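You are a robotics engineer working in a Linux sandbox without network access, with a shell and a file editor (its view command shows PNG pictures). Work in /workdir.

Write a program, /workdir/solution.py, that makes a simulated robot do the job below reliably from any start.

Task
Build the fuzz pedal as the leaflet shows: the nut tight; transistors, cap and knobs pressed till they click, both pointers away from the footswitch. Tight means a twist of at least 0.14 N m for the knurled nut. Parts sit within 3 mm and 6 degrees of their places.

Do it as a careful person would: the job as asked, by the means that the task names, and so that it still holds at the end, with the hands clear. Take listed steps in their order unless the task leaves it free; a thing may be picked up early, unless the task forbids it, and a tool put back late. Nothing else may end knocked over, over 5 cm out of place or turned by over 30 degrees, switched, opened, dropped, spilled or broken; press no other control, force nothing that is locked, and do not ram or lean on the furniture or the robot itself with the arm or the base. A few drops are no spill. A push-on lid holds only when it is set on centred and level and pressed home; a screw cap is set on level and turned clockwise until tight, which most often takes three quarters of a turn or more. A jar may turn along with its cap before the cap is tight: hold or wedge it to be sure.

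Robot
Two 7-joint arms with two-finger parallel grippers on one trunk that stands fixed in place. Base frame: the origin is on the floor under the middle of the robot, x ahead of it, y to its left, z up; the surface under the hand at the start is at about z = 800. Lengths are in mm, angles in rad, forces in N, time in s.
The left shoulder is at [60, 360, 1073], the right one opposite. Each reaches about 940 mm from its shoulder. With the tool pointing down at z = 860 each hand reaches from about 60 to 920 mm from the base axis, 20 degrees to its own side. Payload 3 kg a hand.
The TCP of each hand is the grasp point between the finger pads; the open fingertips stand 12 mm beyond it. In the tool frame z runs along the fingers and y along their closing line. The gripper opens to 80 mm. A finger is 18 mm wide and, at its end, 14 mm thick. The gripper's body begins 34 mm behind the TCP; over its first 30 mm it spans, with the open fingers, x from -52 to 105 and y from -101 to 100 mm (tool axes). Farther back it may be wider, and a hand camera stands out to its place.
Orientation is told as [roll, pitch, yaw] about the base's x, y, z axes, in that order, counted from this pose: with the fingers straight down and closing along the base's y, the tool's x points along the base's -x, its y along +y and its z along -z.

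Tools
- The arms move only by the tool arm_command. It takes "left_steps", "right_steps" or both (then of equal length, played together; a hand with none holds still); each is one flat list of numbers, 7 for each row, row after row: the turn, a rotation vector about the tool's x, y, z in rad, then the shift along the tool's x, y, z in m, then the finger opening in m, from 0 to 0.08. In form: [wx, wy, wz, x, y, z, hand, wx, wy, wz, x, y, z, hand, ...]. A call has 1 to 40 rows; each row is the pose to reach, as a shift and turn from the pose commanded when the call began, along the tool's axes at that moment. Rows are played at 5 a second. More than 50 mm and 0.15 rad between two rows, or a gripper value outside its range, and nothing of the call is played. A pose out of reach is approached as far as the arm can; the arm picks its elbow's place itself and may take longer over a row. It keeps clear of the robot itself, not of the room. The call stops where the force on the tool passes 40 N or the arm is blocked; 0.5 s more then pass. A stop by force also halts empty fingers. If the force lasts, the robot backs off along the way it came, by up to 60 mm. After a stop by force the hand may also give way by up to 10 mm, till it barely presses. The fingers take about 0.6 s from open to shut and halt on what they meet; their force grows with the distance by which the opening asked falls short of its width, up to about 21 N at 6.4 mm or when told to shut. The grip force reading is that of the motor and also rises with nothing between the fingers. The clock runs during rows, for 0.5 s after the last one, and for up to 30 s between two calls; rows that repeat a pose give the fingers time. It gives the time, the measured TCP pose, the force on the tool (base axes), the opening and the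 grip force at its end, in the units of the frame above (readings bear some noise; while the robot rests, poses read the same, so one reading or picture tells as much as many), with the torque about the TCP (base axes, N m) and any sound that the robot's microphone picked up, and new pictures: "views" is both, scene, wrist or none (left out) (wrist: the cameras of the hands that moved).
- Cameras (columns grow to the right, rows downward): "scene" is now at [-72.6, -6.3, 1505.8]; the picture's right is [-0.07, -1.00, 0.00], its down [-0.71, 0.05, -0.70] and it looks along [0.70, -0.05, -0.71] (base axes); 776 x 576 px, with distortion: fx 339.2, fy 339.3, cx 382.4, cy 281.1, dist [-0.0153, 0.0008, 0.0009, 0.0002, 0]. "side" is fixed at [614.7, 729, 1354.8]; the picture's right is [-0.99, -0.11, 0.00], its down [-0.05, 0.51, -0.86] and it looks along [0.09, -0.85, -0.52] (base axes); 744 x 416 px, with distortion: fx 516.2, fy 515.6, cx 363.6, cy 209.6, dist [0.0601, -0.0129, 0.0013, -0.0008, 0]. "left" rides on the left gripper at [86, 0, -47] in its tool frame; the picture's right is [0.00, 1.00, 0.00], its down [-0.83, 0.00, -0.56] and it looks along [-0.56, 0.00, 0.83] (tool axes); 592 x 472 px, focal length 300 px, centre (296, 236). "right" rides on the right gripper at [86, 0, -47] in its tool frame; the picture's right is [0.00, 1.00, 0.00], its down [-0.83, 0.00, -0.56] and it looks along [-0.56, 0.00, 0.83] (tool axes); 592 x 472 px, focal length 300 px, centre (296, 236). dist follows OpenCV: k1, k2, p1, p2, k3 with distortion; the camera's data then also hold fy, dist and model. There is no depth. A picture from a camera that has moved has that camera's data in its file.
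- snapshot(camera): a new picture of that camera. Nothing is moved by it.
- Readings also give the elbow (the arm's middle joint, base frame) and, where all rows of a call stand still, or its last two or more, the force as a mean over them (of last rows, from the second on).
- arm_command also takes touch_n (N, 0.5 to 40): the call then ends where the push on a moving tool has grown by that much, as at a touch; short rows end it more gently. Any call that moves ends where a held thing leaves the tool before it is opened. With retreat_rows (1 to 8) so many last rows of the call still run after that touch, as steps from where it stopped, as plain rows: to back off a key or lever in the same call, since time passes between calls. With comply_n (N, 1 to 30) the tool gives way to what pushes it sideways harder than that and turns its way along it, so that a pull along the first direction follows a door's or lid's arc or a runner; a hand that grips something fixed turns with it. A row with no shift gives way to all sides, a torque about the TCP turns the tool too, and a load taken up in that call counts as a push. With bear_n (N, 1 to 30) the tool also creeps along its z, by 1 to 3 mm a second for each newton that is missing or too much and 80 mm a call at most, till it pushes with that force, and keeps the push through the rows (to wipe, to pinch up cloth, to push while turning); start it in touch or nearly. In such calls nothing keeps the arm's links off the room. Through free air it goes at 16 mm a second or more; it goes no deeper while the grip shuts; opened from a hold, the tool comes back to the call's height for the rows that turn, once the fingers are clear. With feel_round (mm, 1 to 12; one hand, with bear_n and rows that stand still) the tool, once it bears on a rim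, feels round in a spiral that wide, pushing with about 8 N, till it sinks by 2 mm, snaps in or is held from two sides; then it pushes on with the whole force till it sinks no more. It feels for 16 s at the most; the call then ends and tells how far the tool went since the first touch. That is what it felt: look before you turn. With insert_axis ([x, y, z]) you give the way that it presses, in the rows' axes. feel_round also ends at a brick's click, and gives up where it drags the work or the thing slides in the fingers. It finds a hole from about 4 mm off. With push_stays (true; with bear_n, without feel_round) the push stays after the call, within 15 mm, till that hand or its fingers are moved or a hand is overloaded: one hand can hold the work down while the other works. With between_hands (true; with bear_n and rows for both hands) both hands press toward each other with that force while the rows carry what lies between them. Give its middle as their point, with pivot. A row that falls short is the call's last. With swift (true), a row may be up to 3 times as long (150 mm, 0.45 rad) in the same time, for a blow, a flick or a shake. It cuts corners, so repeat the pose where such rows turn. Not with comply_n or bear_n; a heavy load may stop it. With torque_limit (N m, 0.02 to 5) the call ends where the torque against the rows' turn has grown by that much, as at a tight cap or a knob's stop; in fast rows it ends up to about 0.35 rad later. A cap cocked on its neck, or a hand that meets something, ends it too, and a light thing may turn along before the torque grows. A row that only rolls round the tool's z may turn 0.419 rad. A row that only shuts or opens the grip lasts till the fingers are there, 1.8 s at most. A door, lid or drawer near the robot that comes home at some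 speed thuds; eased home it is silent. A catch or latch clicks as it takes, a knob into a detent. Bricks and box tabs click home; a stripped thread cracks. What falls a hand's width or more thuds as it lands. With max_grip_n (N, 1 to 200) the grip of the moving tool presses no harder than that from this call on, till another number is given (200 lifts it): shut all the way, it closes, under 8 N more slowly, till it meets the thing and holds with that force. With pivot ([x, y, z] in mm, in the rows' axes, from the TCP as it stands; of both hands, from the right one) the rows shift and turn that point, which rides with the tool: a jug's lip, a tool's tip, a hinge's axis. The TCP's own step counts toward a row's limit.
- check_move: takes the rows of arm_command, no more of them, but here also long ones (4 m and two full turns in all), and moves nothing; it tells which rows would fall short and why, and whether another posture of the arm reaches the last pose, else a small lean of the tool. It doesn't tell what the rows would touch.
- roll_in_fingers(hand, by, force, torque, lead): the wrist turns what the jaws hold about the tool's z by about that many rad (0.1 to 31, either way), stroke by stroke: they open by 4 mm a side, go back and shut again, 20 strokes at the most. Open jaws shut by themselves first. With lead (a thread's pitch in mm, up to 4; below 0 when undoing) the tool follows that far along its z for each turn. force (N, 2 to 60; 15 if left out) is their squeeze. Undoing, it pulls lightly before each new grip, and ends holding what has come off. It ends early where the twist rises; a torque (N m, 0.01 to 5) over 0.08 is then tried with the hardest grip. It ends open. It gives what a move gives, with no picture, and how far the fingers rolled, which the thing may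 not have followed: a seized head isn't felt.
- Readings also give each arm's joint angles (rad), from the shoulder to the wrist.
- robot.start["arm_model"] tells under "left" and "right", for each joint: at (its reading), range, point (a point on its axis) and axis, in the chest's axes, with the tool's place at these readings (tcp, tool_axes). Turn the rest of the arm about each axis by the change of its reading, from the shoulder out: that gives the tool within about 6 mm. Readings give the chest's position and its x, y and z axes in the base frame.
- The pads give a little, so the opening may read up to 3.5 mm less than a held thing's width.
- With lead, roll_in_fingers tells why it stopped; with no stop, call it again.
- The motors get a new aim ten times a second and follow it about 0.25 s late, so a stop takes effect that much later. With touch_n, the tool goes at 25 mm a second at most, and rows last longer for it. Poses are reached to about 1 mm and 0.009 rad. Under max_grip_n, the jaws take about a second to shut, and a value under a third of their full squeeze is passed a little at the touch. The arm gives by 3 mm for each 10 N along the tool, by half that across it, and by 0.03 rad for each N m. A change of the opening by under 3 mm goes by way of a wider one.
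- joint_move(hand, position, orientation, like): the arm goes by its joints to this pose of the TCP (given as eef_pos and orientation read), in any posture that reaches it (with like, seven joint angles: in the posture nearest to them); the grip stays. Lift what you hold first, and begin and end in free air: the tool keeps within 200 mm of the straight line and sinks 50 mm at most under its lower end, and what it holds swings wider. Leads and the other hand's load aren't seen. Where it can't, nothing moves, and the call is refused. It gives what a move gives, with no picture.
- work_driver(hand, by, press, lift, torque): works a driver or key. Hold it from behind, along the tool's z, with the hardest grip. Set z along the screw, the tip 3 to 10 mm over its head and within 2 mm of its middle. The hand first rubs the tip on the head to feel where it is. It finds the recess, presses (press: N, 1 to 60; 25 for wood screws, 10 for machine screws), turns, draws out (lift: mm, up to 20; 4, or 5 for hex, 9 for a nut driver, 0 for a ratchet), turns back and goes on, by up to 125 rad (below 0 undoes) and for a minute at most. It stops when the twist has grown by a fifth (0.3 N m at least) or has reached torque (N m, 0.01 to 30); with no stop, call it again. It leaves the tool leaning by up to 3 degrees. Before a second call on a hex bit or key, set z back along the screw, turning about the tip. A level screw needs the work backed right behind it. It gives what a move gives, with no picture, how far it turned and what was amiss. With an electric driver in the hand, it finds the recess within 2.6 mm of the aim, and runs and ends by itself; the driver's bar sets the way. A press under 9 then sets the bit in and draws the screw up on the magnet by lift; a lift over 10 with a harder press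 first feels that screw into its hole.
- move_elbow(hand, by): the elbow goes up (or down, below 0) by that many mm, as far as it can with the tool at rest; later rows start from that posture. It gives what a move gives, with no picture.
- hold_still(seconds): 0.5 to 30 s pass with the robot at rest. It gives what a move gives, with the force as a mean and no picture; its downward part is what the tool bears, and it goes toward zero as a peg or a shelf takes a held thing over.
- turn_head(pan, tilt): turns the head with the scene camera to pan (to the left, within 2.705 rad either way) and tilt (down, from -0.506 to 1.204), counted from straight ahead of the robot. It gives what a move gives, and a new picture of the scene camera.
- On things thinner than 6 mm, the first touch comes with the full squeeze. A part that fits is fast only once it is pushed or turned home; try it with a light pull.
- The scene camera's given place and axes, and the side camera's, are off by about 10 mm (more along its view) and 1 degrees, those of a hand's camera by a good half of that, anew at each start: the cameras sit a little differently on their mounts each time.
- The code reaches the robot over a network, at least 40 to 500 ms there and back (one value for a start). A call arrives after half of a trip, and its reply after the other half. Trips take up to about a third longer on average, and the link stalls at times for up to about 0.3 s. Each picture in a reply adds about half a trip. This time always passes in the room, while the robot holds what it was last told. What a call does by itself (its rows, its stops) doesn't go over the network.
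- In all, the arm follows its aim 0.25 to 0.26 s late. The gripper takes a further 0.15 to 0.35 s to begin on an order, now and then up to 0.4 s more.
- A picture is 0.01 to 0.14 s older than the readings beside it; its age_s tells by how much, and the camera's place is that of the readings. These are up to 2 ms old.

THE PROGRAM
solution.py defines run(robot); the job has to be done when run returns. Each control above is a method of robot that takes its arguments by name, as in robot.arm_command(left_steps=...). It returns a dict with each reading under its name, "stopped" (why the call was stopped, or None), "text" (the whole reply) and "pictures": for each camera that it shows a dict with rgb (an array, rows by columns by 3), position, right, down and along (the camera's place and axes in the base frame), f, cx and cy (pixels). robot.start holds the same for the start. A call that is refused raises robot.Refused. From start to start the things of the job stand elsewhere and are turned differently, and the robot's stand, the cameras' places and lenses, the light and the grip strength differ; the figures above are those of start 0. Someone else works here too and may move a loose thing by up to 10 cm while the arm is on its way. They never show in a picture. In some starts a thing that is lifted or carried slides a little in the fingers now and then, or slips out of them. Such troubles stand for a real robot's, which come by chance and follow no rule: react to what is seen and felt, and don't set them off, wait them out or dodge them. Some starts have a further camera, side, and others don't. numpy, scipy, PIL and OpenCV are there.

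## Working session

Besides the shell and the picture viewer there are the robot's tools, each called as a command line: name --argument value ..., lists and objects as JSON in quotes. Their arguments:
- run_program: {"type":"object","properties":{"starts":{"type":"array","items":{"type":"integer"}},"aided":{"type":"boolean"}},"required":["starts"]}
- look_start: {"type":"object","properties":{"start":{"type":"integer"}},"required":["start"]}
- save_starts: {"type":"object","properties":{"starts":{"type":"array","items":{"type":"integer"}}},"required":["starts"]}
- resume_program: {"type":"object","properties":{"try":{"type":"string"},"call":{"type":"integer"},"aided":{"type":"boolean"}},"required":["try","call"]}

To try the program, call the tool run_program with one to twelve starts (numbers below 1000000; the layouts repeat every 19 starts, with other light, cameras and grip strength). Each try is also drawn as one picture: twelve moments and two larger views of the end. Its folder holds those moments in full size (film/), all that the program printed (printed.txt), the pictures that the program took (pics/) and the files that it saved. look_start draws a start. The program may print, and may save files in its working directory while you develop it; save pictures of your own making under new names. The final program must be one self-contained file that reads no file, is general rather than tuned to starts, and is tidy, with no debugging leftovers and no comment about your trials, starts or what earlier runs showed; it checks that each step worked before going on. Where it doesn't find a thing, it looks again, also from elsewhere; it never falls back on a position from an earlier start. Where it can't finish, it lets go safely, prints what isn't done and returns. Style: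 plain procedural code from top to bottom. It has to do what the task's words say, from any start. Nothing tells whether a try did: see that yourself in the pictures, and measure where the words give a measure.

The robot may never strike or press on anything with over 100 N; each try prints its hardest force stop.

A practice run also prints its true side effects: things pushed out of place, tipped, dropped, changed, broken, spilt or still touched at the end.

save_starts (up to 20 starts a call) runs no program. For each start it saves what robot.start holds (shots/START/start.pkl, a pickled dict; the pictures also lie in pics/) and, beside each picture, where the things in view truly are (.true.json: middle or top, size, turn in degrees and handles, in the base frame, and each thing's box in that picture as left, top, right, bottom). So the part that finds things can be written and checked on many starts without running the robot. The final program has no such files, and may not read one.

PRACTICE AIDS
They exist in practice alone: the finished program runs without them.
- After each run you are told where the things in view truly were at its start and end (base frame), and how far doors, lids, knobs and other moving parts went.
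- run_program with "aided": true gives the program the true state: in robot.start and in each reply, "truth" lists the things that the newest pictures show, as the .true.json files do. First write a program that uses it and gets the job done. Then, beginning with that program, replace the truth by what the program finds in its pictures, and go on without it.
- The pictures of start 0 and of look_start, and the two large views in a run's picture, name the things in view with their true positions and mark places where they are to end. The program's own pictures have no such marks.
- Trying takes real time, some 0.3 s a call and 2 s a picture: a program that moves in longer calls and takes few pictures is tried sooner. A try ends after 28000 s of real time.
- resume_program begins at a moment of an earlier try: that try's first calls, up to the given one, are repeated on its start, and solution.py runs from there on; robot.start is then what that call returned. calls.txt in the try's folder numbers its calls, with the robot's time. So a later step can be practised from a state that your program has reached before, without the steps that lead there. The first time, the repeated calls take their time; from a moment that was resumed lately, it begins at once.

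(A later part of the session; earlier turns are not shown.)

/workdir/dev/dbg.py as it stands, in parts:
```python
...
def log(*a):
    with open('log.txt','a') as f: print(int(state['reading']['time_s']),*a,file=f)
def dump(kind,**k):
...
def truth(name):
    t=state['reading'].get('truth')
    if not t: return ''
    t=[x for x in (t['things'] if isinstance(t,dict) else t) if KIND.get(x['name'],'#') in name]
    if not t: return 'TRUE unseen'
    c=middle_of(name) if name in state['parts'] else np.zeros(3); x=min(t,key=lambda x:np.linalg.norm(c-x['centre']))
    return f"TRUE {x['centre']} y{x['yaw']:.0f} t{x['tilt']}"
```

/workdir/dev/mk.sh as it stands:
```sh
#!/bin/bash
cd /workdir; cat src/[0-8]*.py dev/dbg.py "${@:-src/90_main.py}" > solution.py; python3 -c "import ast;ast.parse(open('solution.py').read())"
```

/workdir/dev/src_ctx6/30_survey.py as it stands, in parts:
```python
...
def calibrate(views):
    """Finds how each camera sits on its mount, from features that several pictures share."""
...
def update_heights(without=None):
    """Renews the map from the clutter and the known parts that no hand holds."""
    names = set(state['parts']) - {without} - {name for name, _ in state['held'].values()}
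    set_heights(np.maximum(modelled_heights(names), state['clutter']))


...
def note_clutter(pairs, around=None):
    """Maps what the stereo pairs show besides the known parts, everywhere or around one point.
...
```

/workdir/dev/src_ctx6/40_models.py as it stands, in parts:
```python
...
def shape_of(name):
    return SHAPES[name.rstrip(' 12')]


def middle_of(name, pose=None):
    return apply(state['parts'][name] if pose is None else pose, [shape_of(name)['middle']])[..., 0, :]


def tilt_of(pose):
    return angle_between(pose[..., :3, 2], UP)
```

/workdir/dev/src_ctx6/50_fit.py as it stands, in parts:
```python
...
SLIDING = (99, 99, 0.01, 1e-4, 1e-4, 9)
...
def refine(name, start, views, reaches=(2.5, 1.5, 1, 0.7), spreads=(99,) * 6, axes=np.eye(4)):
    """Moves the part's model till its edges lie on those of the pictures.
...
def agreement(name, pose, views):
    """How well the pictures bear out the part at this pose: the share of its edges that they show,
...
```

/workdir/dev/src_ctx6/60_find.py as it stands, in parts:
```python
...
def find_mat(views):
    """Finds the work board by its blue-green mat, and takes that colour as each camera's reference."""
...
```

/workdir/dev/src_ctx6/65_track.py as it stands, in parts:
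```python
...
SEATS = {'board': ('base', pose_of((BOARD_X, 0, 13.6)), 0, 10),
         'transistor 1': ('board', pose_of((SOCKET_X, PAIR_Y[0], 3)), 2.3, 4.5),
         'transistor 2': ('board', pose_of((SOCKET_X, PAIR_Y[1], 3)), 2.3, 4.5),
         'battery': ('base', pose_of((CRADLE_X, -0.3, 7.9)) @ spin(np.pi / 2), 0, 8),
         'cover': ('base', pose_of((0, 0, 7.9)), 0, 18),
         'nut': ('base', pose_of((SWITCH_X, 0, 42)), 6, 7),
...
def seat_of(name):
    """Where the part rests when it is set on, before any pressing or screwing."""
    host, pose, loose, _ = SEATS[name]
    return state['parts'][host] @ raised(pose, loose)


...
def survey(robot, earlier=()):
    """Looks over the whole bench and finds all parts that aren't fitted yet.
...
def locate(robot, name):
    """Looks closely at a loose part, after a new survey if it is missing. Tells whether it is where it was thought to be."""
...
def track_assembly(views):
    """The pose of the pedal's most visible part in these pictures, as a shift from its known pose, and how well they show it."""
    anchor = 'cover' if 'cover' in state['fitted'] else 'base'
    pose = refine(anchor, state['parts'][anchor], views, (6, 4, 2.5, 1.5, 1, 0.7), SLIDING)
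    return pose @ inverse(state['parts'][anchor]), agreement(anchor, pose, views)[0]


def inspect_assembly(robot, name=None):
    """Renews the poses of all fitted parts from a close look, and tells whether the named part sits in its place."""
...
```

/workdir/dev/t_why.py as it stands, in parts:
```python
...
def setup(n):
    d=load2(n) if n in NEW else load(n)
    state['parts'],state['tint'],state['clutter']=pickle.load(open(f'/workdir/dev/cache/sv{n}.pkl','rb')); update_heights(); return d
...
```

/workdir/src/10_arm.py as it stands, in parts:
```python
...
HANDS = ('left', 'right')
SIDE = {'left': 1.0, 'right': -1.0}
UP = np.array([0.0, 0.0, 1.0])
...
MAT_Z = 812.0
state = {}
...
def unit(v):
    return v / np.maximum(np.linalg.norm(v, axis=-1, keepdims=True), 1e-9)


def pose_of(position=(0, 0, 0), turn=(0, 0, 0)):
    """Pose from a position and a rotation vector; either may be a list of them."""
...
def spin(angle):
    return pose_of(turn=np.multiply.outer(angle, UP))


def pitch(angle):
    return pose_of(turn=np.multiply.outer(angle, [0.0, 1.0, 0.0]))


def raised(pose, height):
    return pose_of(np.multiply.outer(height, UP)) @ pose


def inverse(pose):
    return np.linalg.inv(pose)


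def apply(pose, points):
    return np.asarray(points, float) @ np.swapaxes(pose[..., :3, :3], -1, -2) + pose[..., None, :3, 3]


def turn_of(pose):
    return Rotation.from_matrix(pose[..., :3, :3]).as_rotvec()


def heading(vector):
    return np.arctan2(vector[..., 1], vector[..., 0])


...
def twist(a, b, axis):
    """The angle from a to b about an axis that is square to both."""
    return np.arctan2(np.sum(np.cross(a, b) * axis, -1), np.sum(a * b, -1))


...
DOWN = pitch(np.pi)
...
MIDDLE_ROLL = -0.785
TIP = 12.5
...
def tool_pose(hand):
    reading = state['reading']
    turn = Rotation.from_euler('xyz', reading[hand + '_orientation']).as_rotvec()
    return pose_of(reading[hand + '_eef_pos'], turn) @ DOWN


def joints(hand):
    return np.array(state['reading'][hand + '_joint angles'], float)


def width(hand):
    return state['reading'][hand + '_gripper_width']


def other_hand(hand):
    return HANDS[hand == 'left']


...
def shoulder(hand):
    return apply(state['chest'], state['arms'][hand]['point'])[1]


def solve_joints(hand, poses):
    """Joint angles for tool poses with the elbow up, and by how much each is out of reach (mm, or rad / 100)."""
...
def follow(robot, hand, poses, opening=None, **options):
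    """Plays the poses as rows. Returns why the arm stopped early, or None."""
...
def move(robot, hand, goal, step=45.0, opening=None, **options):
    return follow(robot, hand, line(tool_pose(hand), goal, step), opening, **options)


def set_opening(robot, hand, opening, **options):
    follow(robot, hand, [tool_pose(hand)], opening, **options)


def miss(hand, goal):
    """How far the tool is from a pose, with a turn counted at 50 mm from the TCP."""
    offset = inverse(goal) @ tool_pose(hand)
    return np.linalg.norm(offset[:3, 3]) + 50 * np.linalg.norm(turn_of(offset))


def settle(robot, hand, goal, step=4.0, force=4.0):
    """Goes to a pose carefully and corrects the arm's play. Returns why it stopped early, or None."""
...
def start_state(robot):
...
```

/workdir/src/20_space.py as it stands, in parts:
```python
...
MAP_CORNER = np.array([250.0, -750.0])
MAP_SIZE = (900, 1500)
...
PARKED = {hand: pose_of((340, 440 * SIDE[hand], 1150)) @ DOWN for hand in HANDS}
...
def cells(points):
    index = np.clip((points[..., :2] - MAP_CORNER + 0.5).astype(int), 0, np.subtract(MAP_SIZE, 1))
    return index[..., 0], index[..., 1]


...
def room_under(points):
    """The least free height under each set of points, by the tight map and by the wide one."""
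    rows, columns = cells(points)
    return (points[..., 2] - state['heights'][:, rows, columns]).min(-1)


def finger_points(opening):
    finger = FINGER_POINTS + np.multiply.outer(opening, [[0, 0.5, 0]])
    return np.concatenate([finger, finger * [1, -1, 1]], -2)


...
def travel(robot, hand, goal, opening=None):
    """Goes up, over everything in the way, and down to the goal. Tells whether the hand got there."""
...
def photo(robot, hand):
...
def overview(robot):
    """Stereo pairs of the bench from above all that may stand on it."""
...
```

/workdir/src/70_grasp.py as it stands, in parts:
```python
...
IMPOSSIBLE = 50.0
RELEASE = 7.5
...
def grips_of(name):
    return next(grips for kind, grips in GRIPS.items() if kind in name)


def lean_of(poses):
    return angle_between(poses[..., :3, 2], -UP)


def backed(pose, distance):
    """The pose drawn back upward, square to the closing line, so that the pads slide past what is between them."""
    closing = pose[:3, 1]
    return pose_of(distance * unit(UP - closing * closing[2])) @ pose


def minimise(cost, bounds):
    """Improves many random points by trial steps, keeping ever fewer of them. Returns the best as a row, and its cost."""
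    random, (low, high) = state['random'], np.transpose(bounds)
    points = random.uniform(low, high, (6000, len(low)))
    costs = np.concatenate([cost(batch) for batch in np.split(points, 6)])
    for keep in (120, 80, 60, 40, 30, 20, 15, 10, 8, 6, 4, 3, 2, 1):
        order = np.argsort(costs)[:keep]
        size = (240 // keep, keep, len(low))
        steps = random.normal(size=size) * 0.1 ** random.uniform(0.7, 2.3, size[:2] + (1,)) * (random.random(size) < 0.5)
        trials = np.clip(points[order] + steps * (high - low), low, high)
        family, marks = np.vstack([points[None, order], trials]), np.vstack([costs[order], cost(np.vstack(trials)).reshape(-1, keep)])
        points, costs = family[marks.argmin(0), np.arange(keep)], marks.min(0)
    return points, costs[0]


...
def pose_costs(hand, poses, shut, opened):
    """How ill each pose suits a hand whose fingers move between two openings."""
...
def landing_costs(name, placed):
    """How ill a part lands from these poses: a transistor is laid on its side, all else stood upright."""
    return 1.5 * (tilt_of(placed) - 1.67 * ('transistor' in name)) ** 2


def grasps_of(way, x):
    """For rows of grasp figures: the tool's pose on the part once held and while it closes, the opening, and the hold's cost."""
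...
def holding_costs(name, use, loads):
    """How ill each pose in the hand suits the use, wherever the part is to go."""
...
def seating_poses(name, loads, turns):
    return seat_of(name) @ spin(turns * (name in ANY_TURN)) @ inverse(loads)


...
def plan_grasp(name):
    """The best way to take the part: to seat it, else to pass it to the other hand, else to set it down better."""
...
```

```bash
cd /workdir; cat > src/80_handle.py <<'E'


# ---------------------------------------------------------------- handling the parts

NUDGES = ((0, 0), (0.9, 0), (-0.9, 0), (0, 0.9), (0, -0.9), (1.8, 0), (-1.8, 0))


def squeeze(robot, hand, span):
    """Shuts the fingers gently, then fully. Tells whether they hold something of this width."""
    set_opening(robot, hand, 0, max_grip_n=6)
    set_opening(robot, hand, 0, max_grip_n=200)
    log('  grip', hand, span, width(hand), state['reading'][hand + '_grip_force'])  #DBG
    return max(span - 3.5, 1.5) < width(hand) < span + 2


def release(robot, hand, clearance=RELEASE):
    """Opens the fingers and draws them up and away."""
    state['held'].pop(hand, None)
    set_opening(robot, hand, width(hand) + 1.5 + clearance)
    move(robot, hand, backed(tool_pose(hand), 35), 9)
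    update_heights()


def pick(robot, name, plan):
    """Takes the part up, unless it has been moved meanwhile. Tells whether the hand holds it."""
    hand, pose = plan['hand'], state['parts'][name]
    goal = pose @ plan['closing']
    if not travel(robot, hand, backed(goal, 32), plan['opening']):
        return False
    views = [photo(robot, hand)]
    seen = refine(name, pose, views, (4, 2.5, 1.5, 1, 0.7), SLIDING)
    marks, moved = agreement(name, seen, views), np.linalg.norm(middle_of(name, seen) - middle_of(name))
    log('  over', name, np.round(marks, 2), round(moved, 2))  #DBG
    dump('over', name=name, views=views, pose=seen)  #DBG
    if marks[0] < 0.3 or moved > 1.2:
        return False
    stopped = settle(robot, hand, goal, 3)
    log('  down', stopped, round(miss(hand, goal), 2))  #DBG
    if miss(hand, goal) > 2.5:
        move(robot, hand, backed(tool_pose(hand), 35), 9)
        return False
    if not squeeze(robot, hand, plan['span']) and not (plan['use'] == 'rest' and width(hand) > 2):
        release(robot, hand, plan['opening'] - width(hand) - 1.5)
        return False
    offset = inverse(tool_pose(hand)) @ goal
    state['held'][hand] = name, pose_of(offset[:3, 3] * [1, 0, 1], turn_of(offset) * [0, 1, 0]) @ inverse(plan['grasp'])
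    update_heights()
    move(robot, hand, backed(tool_pose(hand), 40), 7)
    return hand in state['held']


def set_down(robot, hand):
    """Puts what the hand holds on a roomy place on the mat, not too far away."""
    name, load = state['held'][hand]
    model = shape_of(name)
    room = cv2.distanceTransform(np.uint8(np.abs(state['heights'][0] - MAT_Z) < 2), cv2.DIST_L2, 5)

    def landings(x):
        spots = apply(state['parts']['mat'], np.c_[x[:, :2], 0 * x[:, 0]])
        leaning = spin(x[:, 2]) @ pitch(x[:, 3]) @ DOWN
        corners = apply(leaning @ load, model['corners'])
        bottom = corners[..., 2].min(1)
        lowest = np.minimum(bottom, apply(leaning, finger_points(0))[..., 2].min(1) - 1.2)
        tools = pose_of(spots - np.c_[corners[..., :2].mean(1), lowest]) @ leaning
        costs = (landing_costs(name, tools @ load) + 0.3 * x[:, 3] ** 2 + 0.3 * (bottom - lowest)
                 + 0.005 * np.linalg.norm(spots[:, :2] - (560, 0), axis=1) + 0.08 * np.maximum(model['size'].max() / 2 + 45 - room[cells(spots)], 0))
        return tools, costs + pose_costs(hand, tools, width(hand), width(hand) + 18)
    x, cost = minimise(lambda x: landings(x)[1], ((-80, 80), (-235, 235), (-3.5, 3.5), (-0.5, 0.85)))
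    goal = landings(x)[0][0]
    log('  set down', name, x[0].round(2), round(cost, 1), round(np.degrees(tilt_of(goal @ load))))  #DBG
    if travel(robot, hand, raised(goal, 30)) and not settle(robot, hand, raised(goal, 8)):
        move(robot, hand, raised(goal, -0.3), 0.8, touch_n=2.5)
    release(robot, hand, 16)


def hand_over(robot, giver):
    """Passes a transistor that is held by its peg to the other hand. Returns the hand that holds it by its can, or None."""
    (name, load), taker = state['held'][giver], other_hand(giver)
    can = grips_of(name)[0]

    def taking_costs(x):
        grasps, _, _, costs = grasps_of(can, x)
        seats = seating_poses(name, inverse(grasps), x[:, 7])
        return costs + holding_costs(name, 'seat', inverse(grasps)) + pose_costs(taker, seats, can['span'], can['span'] + RELEASE)
    x, cost = minimise(taking_costs, ((0, 0), (-0.5, 0), (-2, 2), (0, 8), (14, 14), (0, 0), (0, 0), (-3.5, 3.5)))
    grasp = grasps_of(can, x)[0][0]
    grasp = spin(heading(load[2, :3]) - heading(grasp[:3, 0])) @ grasp
    up, side = -unit(load[2, :3] + grasp[:3, 2]), SIDE[giver] * unit(grasp[:3, 2] - load[2, :3])
    upright = pose_of(turn=Rotation.from_matrix([np.cross(side, up), side, up]).as_rotvec())

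    def meeting_costs(x):
        meetings = pose_of(x[:, :3], x[:, 3:]) @ upright
        return (pose_costs(giver, meetings @ inverse(load), 4, 12) + pose_costs(taker, meetings @ grasp, 9, 24)
                + pose_costs(taker, meetings @ grasp @ pose_of((0, 0, -150)), 24, 24) + np.sum(x[:, 3:] ** 2, 1))
    x, meeting_cost = minimise(meeting_costs, ((520, 680), (-30, 30), (980, 1020), (-0.4, 0.4), (-0.4, 0.4), (-0.9, 0.9)))
    meeting = pose_of(x[0, :3], x[0, 3:]) @ upright
    log('  meeting', x[0].round(2), round(cost, 1), round(meeting_cost, 1))  #DBG
    if cost + meeting_cost > IMPOSSIBLE or not travel(robot, giver, meeting @ inverse(load)):
        return None
    views = [photo(robot, giver)]
    if travel(robot, taker, meeting @ grasp @ pose_of((0, 0, -150)), 24):
        for shift in ((0, 22, -50), (0, -22, -50), (0, 0, -32)):
            move(robot, taker, meeting @ grasp @ pose_of(shift), 20)
            views.append(photo(robot, taker))
    pose = refine(name, state['parts'][name], views, (6, 4, 2.5, 1.5, 1, 0.7), (9, 9, 9, 0.5, 0.5, 0.5))
    marks = agreement(name, pose, views)
    log('  offered', (inverse(state['parts'][name]) @ pose)[:3, 2:].T.round(2).tolist(), np.round(marks, 2))  #DBG
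    dump('offer', name=name, views=views, pose=pose)  #DBG
    taken = False
    if giver in state['held'] and len(views) > 1 and marks[0] > 0.35:
        stopped = settle(robot, taker, pose @ grasp @ pose_of((0, 0, -22))) or settle(robot, taker, pose @ grasp, 2)
        log('  taking', stopped, round(miss(taker, pose @ grasp), 2))  #DBG
        taken = miss(taker, pose @ grasp) < 2 and squeeze(robot, taker, can['span'])
    if taken:
        del state['held'][giver]
        state['held'][taker] = name, inverse(tool_pose(taker)) @ pose
    leaver = giver if taken else taker
    set_opening(robot, leaver, 24)
    move(robot, leaver, tool_pose(leaver) @ pose_of((0, 0, -150)), 12)
    travel(robot, leaver, PARKED[leaver])
    return taker if taker in state['held'] else None


def measure_load(hand, views):
    """Corrects the pose of the held part from pictures. Tells whether they show it."""
    name, load = state['held'][hand]
    tool = tool_pose(hand)
    turning = 0.2 if 'knob' in name else 0.01
    pose = refine(name, tool @ load, views, (8, 5, 3, 2, 1.2, 0.7), (0.4, 0.2, 1.2, 0.01, 0.04, turning), tool)
    marks = agreement(name, pose, views)
    log('  in hand', ((middle_of(name, pose) - middle_of(name, tool @ load)) @ tool[:3, :3]).round(2), np.degrees(turn_of(pose @ inverse(tool @ load)) @ tool[:3, :3]).round(1), np.round(marks, 2), width(hand))  #DBG
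    dump('held', name=name, views=views, pose=pose)  #DBG
    state['held'][hand] = name, inverse(tool) @ pose
    state['parts'][name] = pose
    return marks[0] > 0.3


def snaps():
    return state['sounds'].count('snap')


def insert(robot, hand):
    """Sets the held part on its seat, presses it in if it is a cap or a knob, and lets go. Tells whether it went on."""
    name, load = state['held'][hand]
    entry = SEATS[name][3]
    (turn,), cost = minimise(lambda x: pose_costs(hand, seating_poses(name, load, x[:, 0]), width(hand) + 1, width(hand) + 1 + RELEASE),
                             ((-3.5, 3.5),), 3)
    log('  seating', name, turn.round(2), round(cost, 1))  #DBG
    if not travel(robot, hand, raised(seating_poses(name, load, turn)[0], entry + 10)) or hand not in state['held']:
        return False
    for nudge in NUDGES:
        views = [photo(robot, hand)]
        shift, share = track_assembly(views)
        moved = np.linalg.norm(apply(shift, [seat_of(name)[:3, 3]]) - seat_of(name)[:3, 3])
        log('  assembly shift', round(moved, 2), round(share, 2))  #DBG
        if hand not in state['held'] or not measure_load(hand, views):
            return False
        goal = seating_poses(name, state['held'][hand][1], turn)[0]
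        goal[:3, 3] += goal[:3, :2] @ nudge * [1, 1, 0]
        stopped = settle(robot, hand, raised(goal, entry), 3)
        log('  entry', stopped, round(miss(hand, raised(goal, entry)), 2))  #DBG
        stopped = stopped or move(robot, hand, raised(goal, 0.5 if 'transistor' in name else -1.5), 0.8, touch_n=3)
        gap = tool_pose(hand)[2, 3] - goal[2, 3]
        log('  lowered', stopped, (tool_pose(hand)[:3, 3] - goal[:3, 3]).round(2), state['reading'][hand + '_ft_force'], state['sounds'], truth(name))  #DBG
        if gap < 1.3:
            break
        move(robot, hand, raised(goal, entry + 6), 3)
    else:
        return False
    if name == 'cap' or 'knob' in name:
        stopped = move(robot, hand, raised(tool_pose(hand), -7), 0.6, touch_n=10)
        log('  pressed', stopped, (tool_pose(hand)[:3, 3] - goal[:3, 3]).round(2), state['reading'][hand + '_ft_force'], state['sounds'])  #DBG
    release(robot, hand)
    return True


def press_down(robot, names, force):
    """Presses with the fingertips on one part, or on two side by side."""
    tops = np.array([apply(state['parts'][name], [shape_of(name)['size'] * UP])[0] for name in names])
    opening = max(np.linalg.norm(tops[0] - tops[-1]) - 14.5, 0)
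    above = pose_of(np.r_[tops.mean(0)[:2], tops[:, 2].max() + 4]) @ spin(heading(state['parts']['base'][:3, 0]))

    def poses(x):
        return above @ pitch(x[:, 0]) @ spin(np.pi * np.round(x[:, 1])) @ DOWN @ pose_of((0, 0, -TIP))
    plans = {hand: minimise(lambda x: pose_costs(hand, poses(x), opening, opening) + 9 * x[:, 0] ** 2, ((-0.35, 0.35), (0, 1)), 3) for hand in HANDS}
    hand = min(HANDS, key=lambda hand: plans[hand][1])
    goal = poses(plans[hand][0])[0]
    log('  press', names, hand, plans[hand])  #DBG
    if plans[hand][1] < IMPOSSIBLE and travel(robot, hand, raised(goal, 30), opening):
        if not settle(robot, hand, goal):
            stopped = move(robot, hand, raised(goal, -9 - 0.35 * force), 0.6, touch_n=force)
            log('  pressed', stopped, (tool_pose(hand)[:3, 3] - goal[:3, 3]).round(2), state['reading'][hand + '_ft_force'], state['sounds'])  #DBG
        move(robot, hand, raised(goal, 35), 7)


def roll(robot, hand, angle, step, **options):
    """Turns the tool clockwise about its own axis. Tells whether the twist stopped it."""
    count = int(np.ceil(abs(angle) / step))
    stopped = follow(robot, hand, list(tool_pose(hand) @ spin(np.arange(1, count + 1) * angle / count)), **options)
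    log('   roll', round(angle, 2), options, stopped, tool_pose(hand)[:3, 3].round(1), joints(hand)[6], state['reading'][hand + '_torque'], state['reading'][hand + '_ft_force'], width(hand))  #DBG
    return 'torque' in (stopped or '')


def tighten_nut(robot):
    """Runs the nut down stroke by stroke, bearing on it so that the pedal stays put. Tells whether it took the full twist."""
    upright = pose_of(seat_of('nut')[:3, 3] + (15.5 - SEATS['nut'][2]) * UP) @ DOWN
    hand = min(HANDS, key=lambda hand: np.linalg.norm(upright[:3, 3] - shoulder(hand)))
    start = upright @ spin(SIDE[hand] * (solve_joints(hand, upright[None])[0][0, 6] - MIDDLE_ROLL) - 2.1)
    if not travel(robot, hand, raised(start, 35), 32):
        return False
    snug = tight = False
    for _ in range(16):
        if settle(robot, hand, start) or not squeeze(robot, hand, 21.5):
            break
        begun = joints(hand)[6]
        if snug:
            tight = roll(robot, hand, 1.2, 0.04, bear_n=4, torque_limit=0.185)
        else:
            snug = roll(robot, hand, 4.2, 0.2, bear_n=4, torque_limit=0.08)
        if tight:
            break
        set_opening(robot, hand, 32)
        roll(robot, hand, -abs(joints(hand)[6] - begun), 0.4)
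    release(robot, hand)
    return tight
E
cat > src/90_main.py <<'E'


# ---------------------------------------------------------------- the job

def fit_part(robot, name):
    """Brings one part onto its seat, by way of a better place or of the other hand if need be."""
    for _ in range(10):
        plan = plan_grasp(name) if locate(robot, name) else None
        log(' plan', name, plan and (plan['hand'], plan['use'], round(plan['cost'], 1), plan['span'], round(plan['opening']), round(np.degrees(lean_of(state['parts'][name] @ plan['closing'])))))  #DBG
        if plan is None or not pick(robot, name, plan):
            continue
        hand = hand_over(robot, plan['hand']) if plan['use'] == 'pass' else plan['hand']
        went_on = hand is not None and plan['use'] != 'rest' and insert(robot, hand)
        for hand in list(state['held']):
            set_down(robot, hand)
        if went_on and inspect_assembly(robot, name):
            state['fitted'].append(name)
            return True
    return False


def build(robot):
    """Does the leaflet's steps in their order. Returns what isn't done, or None."""
    high = overview(robot)
    calibrate(sum(high, []))
    find_mat(sum(high, []))
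    if 'mat' not in state['parts']:
        return 'the work mat was not found'
    note_clutter(high)
    survey(robot, high)
    if not locate(robot, 'base'):
        return 'the base was not found'
    for name in SEATS:
        if not fit_part(robot, name):
            return f'the {name} could not be fitted'
        if name == 'transistor 2':
            press_down(robot, ['transistor 1', 'transistor 2'], 26)
        if name == 'nut':
            log('tight', tighten_nut(robot))
            inspect_assembly(robot, name)
    return None


def run(robot):
    start_state(robot)
    undone = build(robot)
    for hand in HANDS:
        travel(robot, hand, PARKED[hand])
    print('The pedal is built.' if undone is None else f'Not done: {undone}.', state['sounds'])
E
python3 - <<'E'
p='/workdir/src/70_grasp.py'; s=open(p).read()
s=s.replace('''def minimise(cost, bounds):''','''def minimise(cost, bounds, effort=12):''')
s=s.replace('''    points = random.uniform(low, high, (6000, len(low)))
    costs = np.concatenate([cost(batch) for batch in np.split(points, 6)])
    for keep in (120, 80, 60, 40, 30, 20, 15, 10, 8, 6, 4, 3, 2, 1):
        order = np.argsort(costs)[:keep]
        size = (240 // keep, keep, len(low))
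''','''    points = random.uniform(low, high, (40 * effort ** 2, len(low)))
    costs = np.concatenate([cost(batch) for batch in np.split(points, effort)])
    for keep in np.geomspace(10 * effort, 1, effort + 2).round().astype(int):
        order = np.argsort(costs)[:keep]
        size = (20 * effort // keep, keep, len(low))
''')
open(p,'w').write(s)
p='/workdir/src/20_space.py'; s=open(p).read()
s=s.replace('''    rows, columns = cells(points)
    return (points[..., 2] - state['heights'][:, rows, columns]).min(-1)''','''    rows, columns = cells(points)
    index = rows * MAP_SIZE[1] + columns
    return np.array([(points[..., 2] - heights.take(index)).min(-1) for heights in state['heights']])''')
s=s.replace('''    index = np.clip((points[..., :2] - MAP_CORNER + 0.5).astype(int), 0, np.subtract(MAP_SIZE, 1))
    return index[..., 0], index[..., 1]''','''    return tuple(np.clip((points[..., k] - (MAP_CORNER[k] - 0.5)).astype(np.int32), 0, MAP_SIZE[k] - 1) for k in (0, 1))''')
open(p,'w').write(s)
E
cat > dev/t_prof.py <<'E'
exec(open('/workdir/dev/t_why.py').read().split("if __name__")[0])
import cProfile,pstats
setup(95); cProfile.run("print(plan_grasp('nut')['cost'])",'/tmp/p'); pstats.Stats('/tmp/p').sort_stats('tottime').print_stats(8)
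E
OMP_NUM_THREADS=1 python3 dev/t_prof.py | cut -c1-150 | tail -16; dev/mk.sh
```

```text
         482746 function calls in 4.713 seconds

   Ordered by: internal time
   List reduced from 214 to 8 due to restriction <8>

   ncalls  tottime  percall  cumtime  percall filename:lineno(function)
     1327    0.883    0.001    0.901    0.001 /workdir/src/10_arm.py:51(apply)
      832    0.347    0.000    0.347    0.000 {method 'take' of 'numpy.ndarray' objects}
      416    0.304    0.001    1.156    0.003 /workdir/src/20_space.py:37(room_under)
     1311    0.243    0.000    0.434    0.000 /workdir/src/20_space.py:28(<genexpr>)
       21    0.206    0.010    0.416    0.020 /workdir/src/40_models.py:76(first_hit)
    11482    0.193    0.000    0.193    0.000 {method 'reduce' of 'numpy.ufunc' objects}
      104    0.190    0.002    0.998    0.010 /workdir/src/10_arm.py:147(solve_joints)
      104    0.156    0.002    0.904    0.009 /workdir/src/20_space.py:54(arm_room)
```

run_program --starts '[0]' --aided true

```text
start 0: the program ran to its end; ended at 1162 s after 631 calls; force stops 0; side effects: none; picture: runs/030_start0/film.png
truly, at the start (base frame, mm): fuzz circuit board middle [659.0, -100.0, 840.0], turned -90.0 degrees; nine volt battery middle [777.0, -156.0, 816.0], turned -79.0 degrees; pedal cover middle [615.0, 105.0, 829.0], turned -90.0 degrees; germanium transistor middle [556.0, -246.0, 820.0], turned 81.0 degrees; germanium transistor middle [509.0, 32.0, 808.0], turned 86.0 degrees; knurled nut middle [730.0, 124.0, 805.0], turned 60.0 degrees; footswitch cap middle [491.0, 107.0, 806.0], turned 45.0 degrees; pointer knob middle [729.0, 248.0, 808.0], turned -48.0 degrees; pointer knob middle [753.0, 76.0, 808.0], turned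 -98.0 degrees; jack plug middle [768.0, -260.0, 807.0], turned -90.0 degrees; jack plug middle [768.0, -300.0, 807.0], turned -90.0 degrees; fuzz pedal leaflet middle [615.0, -485.0, 933.0], turned -90.0 degrees; jack plug middle [776.0, -133.0, 807.0], turned -74.0 degrees; jack plug middle [765.0, -95.0, 807.0], turned -74.0 degrees; cell tester middle [800.0, -420.0, 814.0], turned -90.0 degrees; pedal base middle [615.0, 0.0, 846.0], turned -90.0 degrees
truly, at the end (base frame, mm): fuzz circuit board middle [653.0, -42.0, 839.0], turned -93.0 degrees; nine volt battery middle [777.0, -156.0, 816.0], turned -79.0 degrees; pedal cover middle [615.0, 105.0, 829.0], turned -90.0 degrees; germanium transistor middle [631.0, 14.0, 828.0], turned -1.0 degrees; germanium transistor middle [509.0, 32.0, 808.0], turned 86.0 degrees; knurled nut middle [730.0, 124.0, 805.0], turned 60.0 degrees; footswitch cap middle [491.0, 107.0, 806.0], turned 45.0 degrees; pointer knob middle [729.0, 248.0, 808.0], turned -48.0 degrees; pointer knob middle [753.0, 76.0, 808.0], turned -98.0 degrees; fuzz pedal leaflet middle [615.0, -485.0, 933.0], turned -90.0 degrees
truly, parts that move: cable tester out socket turns from 0 (shut) to 30 (open) degrees: 0 at the start, 0 to 0 on the way, 0 at the end; cable tester test button slides from 0 (shut) to 3 (open) mm: -0 at the start, -0 to -0 on the way, -0 at the end; cable tester in socket turns from 0 (shut) to 30 (open) degrees: 0 at the start, 0 to 0 on the way, 0 at the end
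Not done: the transistor 1 could not be fitted. ['thud']
```

```bash
cd /workdir/runs/030_start0; grep -v 'spot\|dump' log.txt | cut -c1-220 | head -70
```

```text
141  locate base [ 6.149e+02 -2.000e-01  8.460e+02] tilt 0 yaw 0.0 [7.40000e-01 9.20000e-01 4.30007e+03] off [-0.2  0.3 -0. ] TRUE [615.0, 0.0, 846.0] y-90 t0
154  locate board [ 659.3 -100.3  840.3] tilt 0 yaw -0.0 [7.60000e-01 8.00000e-01 1.95955e+03] off [ 0.  -0.1  0.1] TRUE [659.0, -100.0, 840.0] y-90 t0
154  plan board ('left', 'seat', np.float64(0.1), 48.2, 61, 0)
171   over board [  0.71   0.7  328.15] 0.65
177   down None 0.9
180   grip left 48.2 46.8 19.7
182   seating board [-3.43] 0.0
185   assembly shift 0.71 0.7
185   in hand [ 0.48  0.08 -0.49] [ 0.2 -0.1  0.2] [  0.71   0.53 206.78] 46.8
189   entry None 0.5
193   lowered stopped in row 14 (left hand): the force on the tool changed by as much as was asked; the commanded pose now lies on the row's line, as far along as the tool got [-0.05 -0.35  0.97] [0.2, -0.8, -0.7] [] TRU
214  assembly 0.71 [ 6.149e+02 -1.000e-01  8.117e+02] 0.0 TRUE [615.0, 0.0, 846.0] y-90 t0
214  inspect board [-0.3 -0.4  0.6] [0.  0.2 0.4] [7.50000e-01 7.80000e-01 1.87699e+03] TRUE [647.0, -1.0, 846.0] y-89 t0
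229  locate transistor 1 [ 556. -246.  820.] tilt 0 yaw 93.7 [  0.81   0.84 226.5 ] off [ 0.1  0.3 -0. ] TRUE [556.0, -246.0, 820.0] y81 t0
229  plan transistor 1 ('right', 'seat', np.float64(0.4), 9.2, 23, 14)
241   over transistor 1 [ 0.66  0.87 50.23] 0.19
245   down None 0.44
248   grip right 9.2 8.9 21.0
250   seating transistor 1 [0.71] 0.0
254   assembly shift 0.1 0.7
254   in hand [-0.05 -0.01 -0.26] [-0.  -1.4 -0. ] [ 0.61  0.7  29.16] 8.9
258   entry None 1.44
260   lowered stopped in row 6 (right hand): the force on the tool changed by as much as was asked; the commanded pose now lies on the row's line, as far along as the tool got [ 0.02 -0.14  3.08] [-0.8, 0.0, 0.6] [] TRUE
261   assembly shift 0.08 0.66
261   in hand [-0.02  0.04 -0.05] [ 0.  -0.7  0. ] [ 0.69  0.7  28.69] 8.3
264   entry None 0.58
266   lowered stopped in row 6 (right hand): the force on the tool changed by as much as was asked; the commanded pose now lies on the row's line, as far along as the tool got [-0.08 -0.3   2.35] [0.2, 0.6, -0.5] [] TRUE
267   assembly shift 0.69 0.66
267   in hand [-0.01 -0.02 -0.04] [-0.  -1.4 -0. ] [ 0.6   0.71 26.34] 8.3
271   entry None 0.61
273   lowered stopped in row 5 (right hand): the force on the tool changed by as much as was asked; the commanded pose now lies on the row's line, as far along as the tool got [-0.05  0.22  2.55] [0.4, -0.5, 1.2] [] TRUE
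274   assembly shift 0.65 0.67
274   in hand [-0.05 -0.01 -0.25] [-0.  -1.3 -0. ] [ 0.64  0.65 24.21] 8.3
278   entry None 0.86
280   lowered stopped in row 5 (right hand): the force on the tool changed by as much as was asked; the commanded pose now lies on the row's line, as far along as the tool got [-0.07  0.83  2.74] [0.2, 0.0, 0.2] [] TRUE 
282   assembly shift 0.81 0.69
282   in hand [-0.03  0.02 -0.14] [ 0.  -0.6  0. ] [ 0.66  0.71 28.18] 8.3
283   entry None 0.5
285   lowered stopped in row 5 (right hand): the force on the tool changed by as much as was asked; the commanded pose now lies on the row's line, as far along as the tool got [0.42 0.15 4.4 ] [0.0, -1.1, 1.3] [] TRUE [6
286   assembly shift 0.66 0.68
286   in hand [ 0.01 -0.06  0.22] [-0.1 -0.3 -0. ] [ 0.62  0.72 27.67] 8.3
289   entry None 0.33
291   lowered stopped in row 6 (right hand): the force on the tool changed by as much as was asked; the commanded pose now lies on the row's line, as far along as the tool got [0.04 0.14 2.71] [0.8, -0.3, 0.3] [] TRUE [6
292   assembly shift 1.72 0.69
292   in hand [-0.05 -0.   -0.51] [-0.  -1.4 -0. ] [ 0.69  0.67 28.24] 8.6
294   entry stopped in row 3 (right hand): the force on the tool changed by as much as was asked; the commanded pose now lies on the row's line, as far along as the tool got 2.7
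294   lowered stopped in row 3 (right hand): the force on the tool changed by as much as was asked; the commanded pose now lies on the row's line, as far along as the tool got [-1.66  0.12  6.25] [1.0, -1.5, 0.8] [] TRUE
295   set down transistor 1 [-50.34 -85.08  -3.5   -0.46] 1.7 47
324  locate transistor 1 [570.1 -87.8 816.6] tilt 90 yaw 71.6 [  0.65   0.81 191.47] off [ 4.1 -2.6 -2.2] TRUE [570.0, -88.0, 818.0] y-12 t95
324  plan transistor 1 ('right', 'pass', np.float64(2.3), 4.2, 18, 0)
339   over transistor 1 [ 0.61  0.66 36.66] 0.94
342   down None 0.6
344   grip right 4.2 3.8 4.6
346   meeting [ 575.11   18.14 1003.09   -0.     -0.     -0.  ] 0.1 0.0
370   offered [[0.11, -0.01, 0.99], [-1.46, 0.02, -0.3]] [  0.77   0.82 221.4 ]
377   taking None 0.56
379   grip left 9.2 8.8 13.3
388   seating transistor 1 [2.8] 0.0
392   assembly shift 1.16 0.58
392   in hand [ 0.01 -0.06 -0.25] [ 0.   2.2 -0. ] [ 0.68  0.86 42.29] 8.8
397   entry None 1.63
399   lowered stopped in row 5 (left hand): the force on the tool changed by as much as was asked; the commanded pose now lies on the row's line, as far along as the tool got [-0.05  0.26  2.58] [-1.2, -0.4, 1.7] [] TRUE
400   assembly shift 0.8 0.57
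400   in hand [-0.    0.01  0.18] [0.  2.6 0. ] [ 0.66  0.88 42.67] 8.8
404   entry None 1.03
406   lowered stopped in row 5 (left hand): the force on the tool changed by as much as was asked; the commanded pose now lies on the row's line, as far along as the tool got [0.24 0.34 3.03] [-1.7, 0.1, 0.3] [] TRUE [63
407   assembly shift 1.03 0.54
407   in hand [ 0.07 -0.07  0.31] [-0.   1.2  0. ] [ 0.64  0.86 40.4 ] 8.8
411   entry None 1.04
413   lowered stopped in row 6 (left hand): the force on the tool changed by as much as was asked; the commanded pose now lies on the row's line, as far along as the tool got [ 0.99 -0.23  3.24] [0.1, 0.6, 1.3] [] TRUE [
```

```bash
cd /workdir; python3 - <<'E'
p='dev/dbg.py'; s=open(p).read()
s=s.replace('''    with open('log.txt','a') as f: print(int(state['reading']['time_s']),*a,file=f)''','''    a=[(x[:18]+('TOUCH' if 'force on the tool changed' in x else 'TORQUE' if 'torque grew' in x else x[18:90]) if isinstance(x,str) and x.startswith('stopped') else x) for x in a]
    with open('log.txt','a') as f, np.printoptions(suppress=True,precision=2,legacy='1.25'): print(int(state['reading']['time_s']),*a,file=f)''')
open(p,'w').write(s)
E
cd runs/030_start0; grep -v 'spot\|dump' log.txt | sed 's/stopped in row \([0-9]*\).*as far along as the tool got/TOUCH\1/' | cut -c1-200 | sed -n '38,44p;71,130p' | grep -v 'assembly shift\|entry None'; ls *.pkl | head -30
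```

```text
285   lowered TOUCH5 [0.42 0.15 4.4 ] [0.0, -1.1, 1.3] [] TRUE [633.0, 13.0, 843.0] y25 t2
286   in hand [ 0.01 -0.06  0.22] [-0.1 -0.3 -0. ] [ 0.62  0.72 27.67] 8.3
291   lowered TOUCH6 [0.04 0.14 2.71] [0.8, -0.3, 0.3] [] TRUE [630.0, 13.0, 842.0] y26 t1
414   in hand [ 0.06 -0.04 -0.02] [-0.   0.7  0. ] [ 0.69  0.87 42.79] 8.8
420   lowered TOUCH6 [-0.05 -0.81  3.27] [-0.1, 1.0, 0.7] [] TRUE [631.0, 14.0, 843.0] y-35 t3
421   in hand [ 0.08  0.04 -0.27] [ 0.   0.3 -0. ] [ 0.69  0.88 43.43] 8.8
427   lowered TOUCH5 [0.21 0.07 3.34] [-0.5, -0.7, 1.3] [] TRUE [631.0, 13.0, 843.0] y-35 t4
428   in hand [ 0.05  0.03 -0.4 ] [-0.   0.2  0. ] [ 0.72  0.88 44.89] 8.8
434   lowered TOUCH5 [-0.53 -0.27  3.13] [0.5, -0.1, 1.1] [] TRUE [629.0, 14.0, 843.0] y-35 t4
435   in hand [ 0.05 -0.06  0.04] [-0.   0.1  0. ] [ 0.73  0.87 44.48] 8.8
440   lowered TOUCH5 [-0.4  -0.54  3.78] [-0.3, 0.2, 0.8] [] TRUE [633.0, 13.0, 843.0] y-35 t4
442   set down transistor 1 [-50.31 -85.16  -2.65   0.56] 2.1 39
478  locate transistor 1 [558.6 -89.5 816.4] tilt 96 yaw -50.3 [  0.67   0.85 193.56] off [-4.9 -3.8 -2.9] TRUE [559.0, -90.0, 818.0] y106 t95
478  plan transistor 1 ('left', 'pass', np.float64(2.4), 4.2, 16, 5)
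494   over transistor 1 [ 0.68  0.7  43.76] 0.66
500   down None 0.79
503   grip left 4.2 3.1 21.6
505   meeting [ 615.36   -9.81 1007.12   -0.      0.      0.  ] 0.1 0.0
524   offered [[-0.04, 0.01, 1.0], [-0.13, 0.0, 0.01]] [  0.72   0.75 191.39]
533   taking None 0.71
536   grip right 9.2 8.6 21.0
545   seating transistor 1 [-2.44] 0.0
549   in hand [-0.08 -0.07 -0.69] [-0.   2.8 -0. ] [ 0.63  0.82 37.61] 8.5
552   lowered TOUCH3 [-0.54  0.32  4.36] [0.2, -0.7, 0.1] [] TRUE [632.0, 14.0, 843.0] y162 t3
554   in hand [ 0.04 -0.09  0.53] [-0.   1.2 -0. ] [ 0.67  0.86 40.91] 8.5
559   lowered TOUCH5 [-0.4   0.94  3.85] [0.3, -0.3, 1.3] [] TRUE [631.0, 15.0, 843.0] y162 t4
560   in hand [-0.01 -0.05 -0.02] [-0.   0.6  0. ] [ 0.74  0.86 44.24] 8.5
563   lowered TOUCH5 [-0.08  0.74  3.98] [0.1, 0.3, 0.5] [] TRUE [633.0, 15.0, 843.0] y162 t5
564   in hand [-0.01  0.02 -0.  ] [-0.   0.2  0. ] [ 0.75  0.85 44.16] 8.5
570   lowered TOUCH4 [0.4  0.28 3.88] [0.3, 0.3, 1.1] [] TRUE [633.0, 15.0, 843.0] y162 t5
571   in hand [-0.01 -0.09 -0.27] [-0.   0.1  0. ] [ 0.74  0.88 44.5 ] 8.3
577   lowered TOUCH6 [ 0.36 -0.4   4.06] [0.3, -0.6, 1.4] [] TRUE [633.0, 12.0, 843.0] y163 t5
578   in hand [-0.01 -0.1   0.01] [-0.   0.3  0. ] [ 0.7   0.87 42.56] 8.3
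583   lowered TOUCH5 [0.24 0.04 2.25] [0.3, 1.0, -0.1] [] TRUE [630.0, 14.0, 842.0] y165 t1
584   in hand [-0.01 -0.03 -0.13] [-0.   1.6  0. ] [ 0.63  0.84 40.31] 8.7
587   entry TOUCH3 2.35
587   lowered TOUCH3 [-1.63  0.32  5.72] [-0.6, 0.1, 0.2] [] TRUE [632.0, 14.0, 845.0] y165 t2
588   set down transistor 1 [-50.29 -85.01  -0.88   0.57] 2.1 40
620  locate transistor 1 [573.  -86.9 816.4] tilt 94 yaw 36.1 [  0.5    0.68 108.43] off [ 7.8 -0.7 -2.9] TRUE [575.0, -86.0, 818.0] y45 t95
620  plan transistor 1 ('right', 'pass', np.float64(2.3), 4.2, 18, 4)
637   over transistor 1 [ 0.41  0.66 20.05] 0.43
642   down None 0.56
d001_survey_.pkl
d002_locate_base.pkl
d003_locate_board.pkl
d004_over_board.pkl
d005_held_board.pkl
d006_inspect_board.pkl
d007_locate_transistor1.pkl
d008_over_transistor1.pkl
d009_held_transistor1.pkl
d010_held_transistor1.pkl
d011_held_transistor1.pkl
d012_held_transistor1.pkl
d013_held_transistor1.pkl
d014_held_transistor1.pkl
d015_held_transistor1.pkl
d016_locate_transistor1.pkl
d017_over_transistor1.pkl
d018_offer_transistor1.pkl
d019_held_transistor1.pkl
d020_held_transistor1.pkl
d021_held_transistor1.pkl
d022_held_transistor1.pkl
d023_held_transistor1.pkl
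d024_held_transistor1.pkl
d025_held_transistor1.pkl
d026_locate_transistor1.pkl
d027_over_transistor1.pkl
d028_offer_transistor1.pkl
d029_held_transistor1.pkl
d030_held_transistor1.pkl
```

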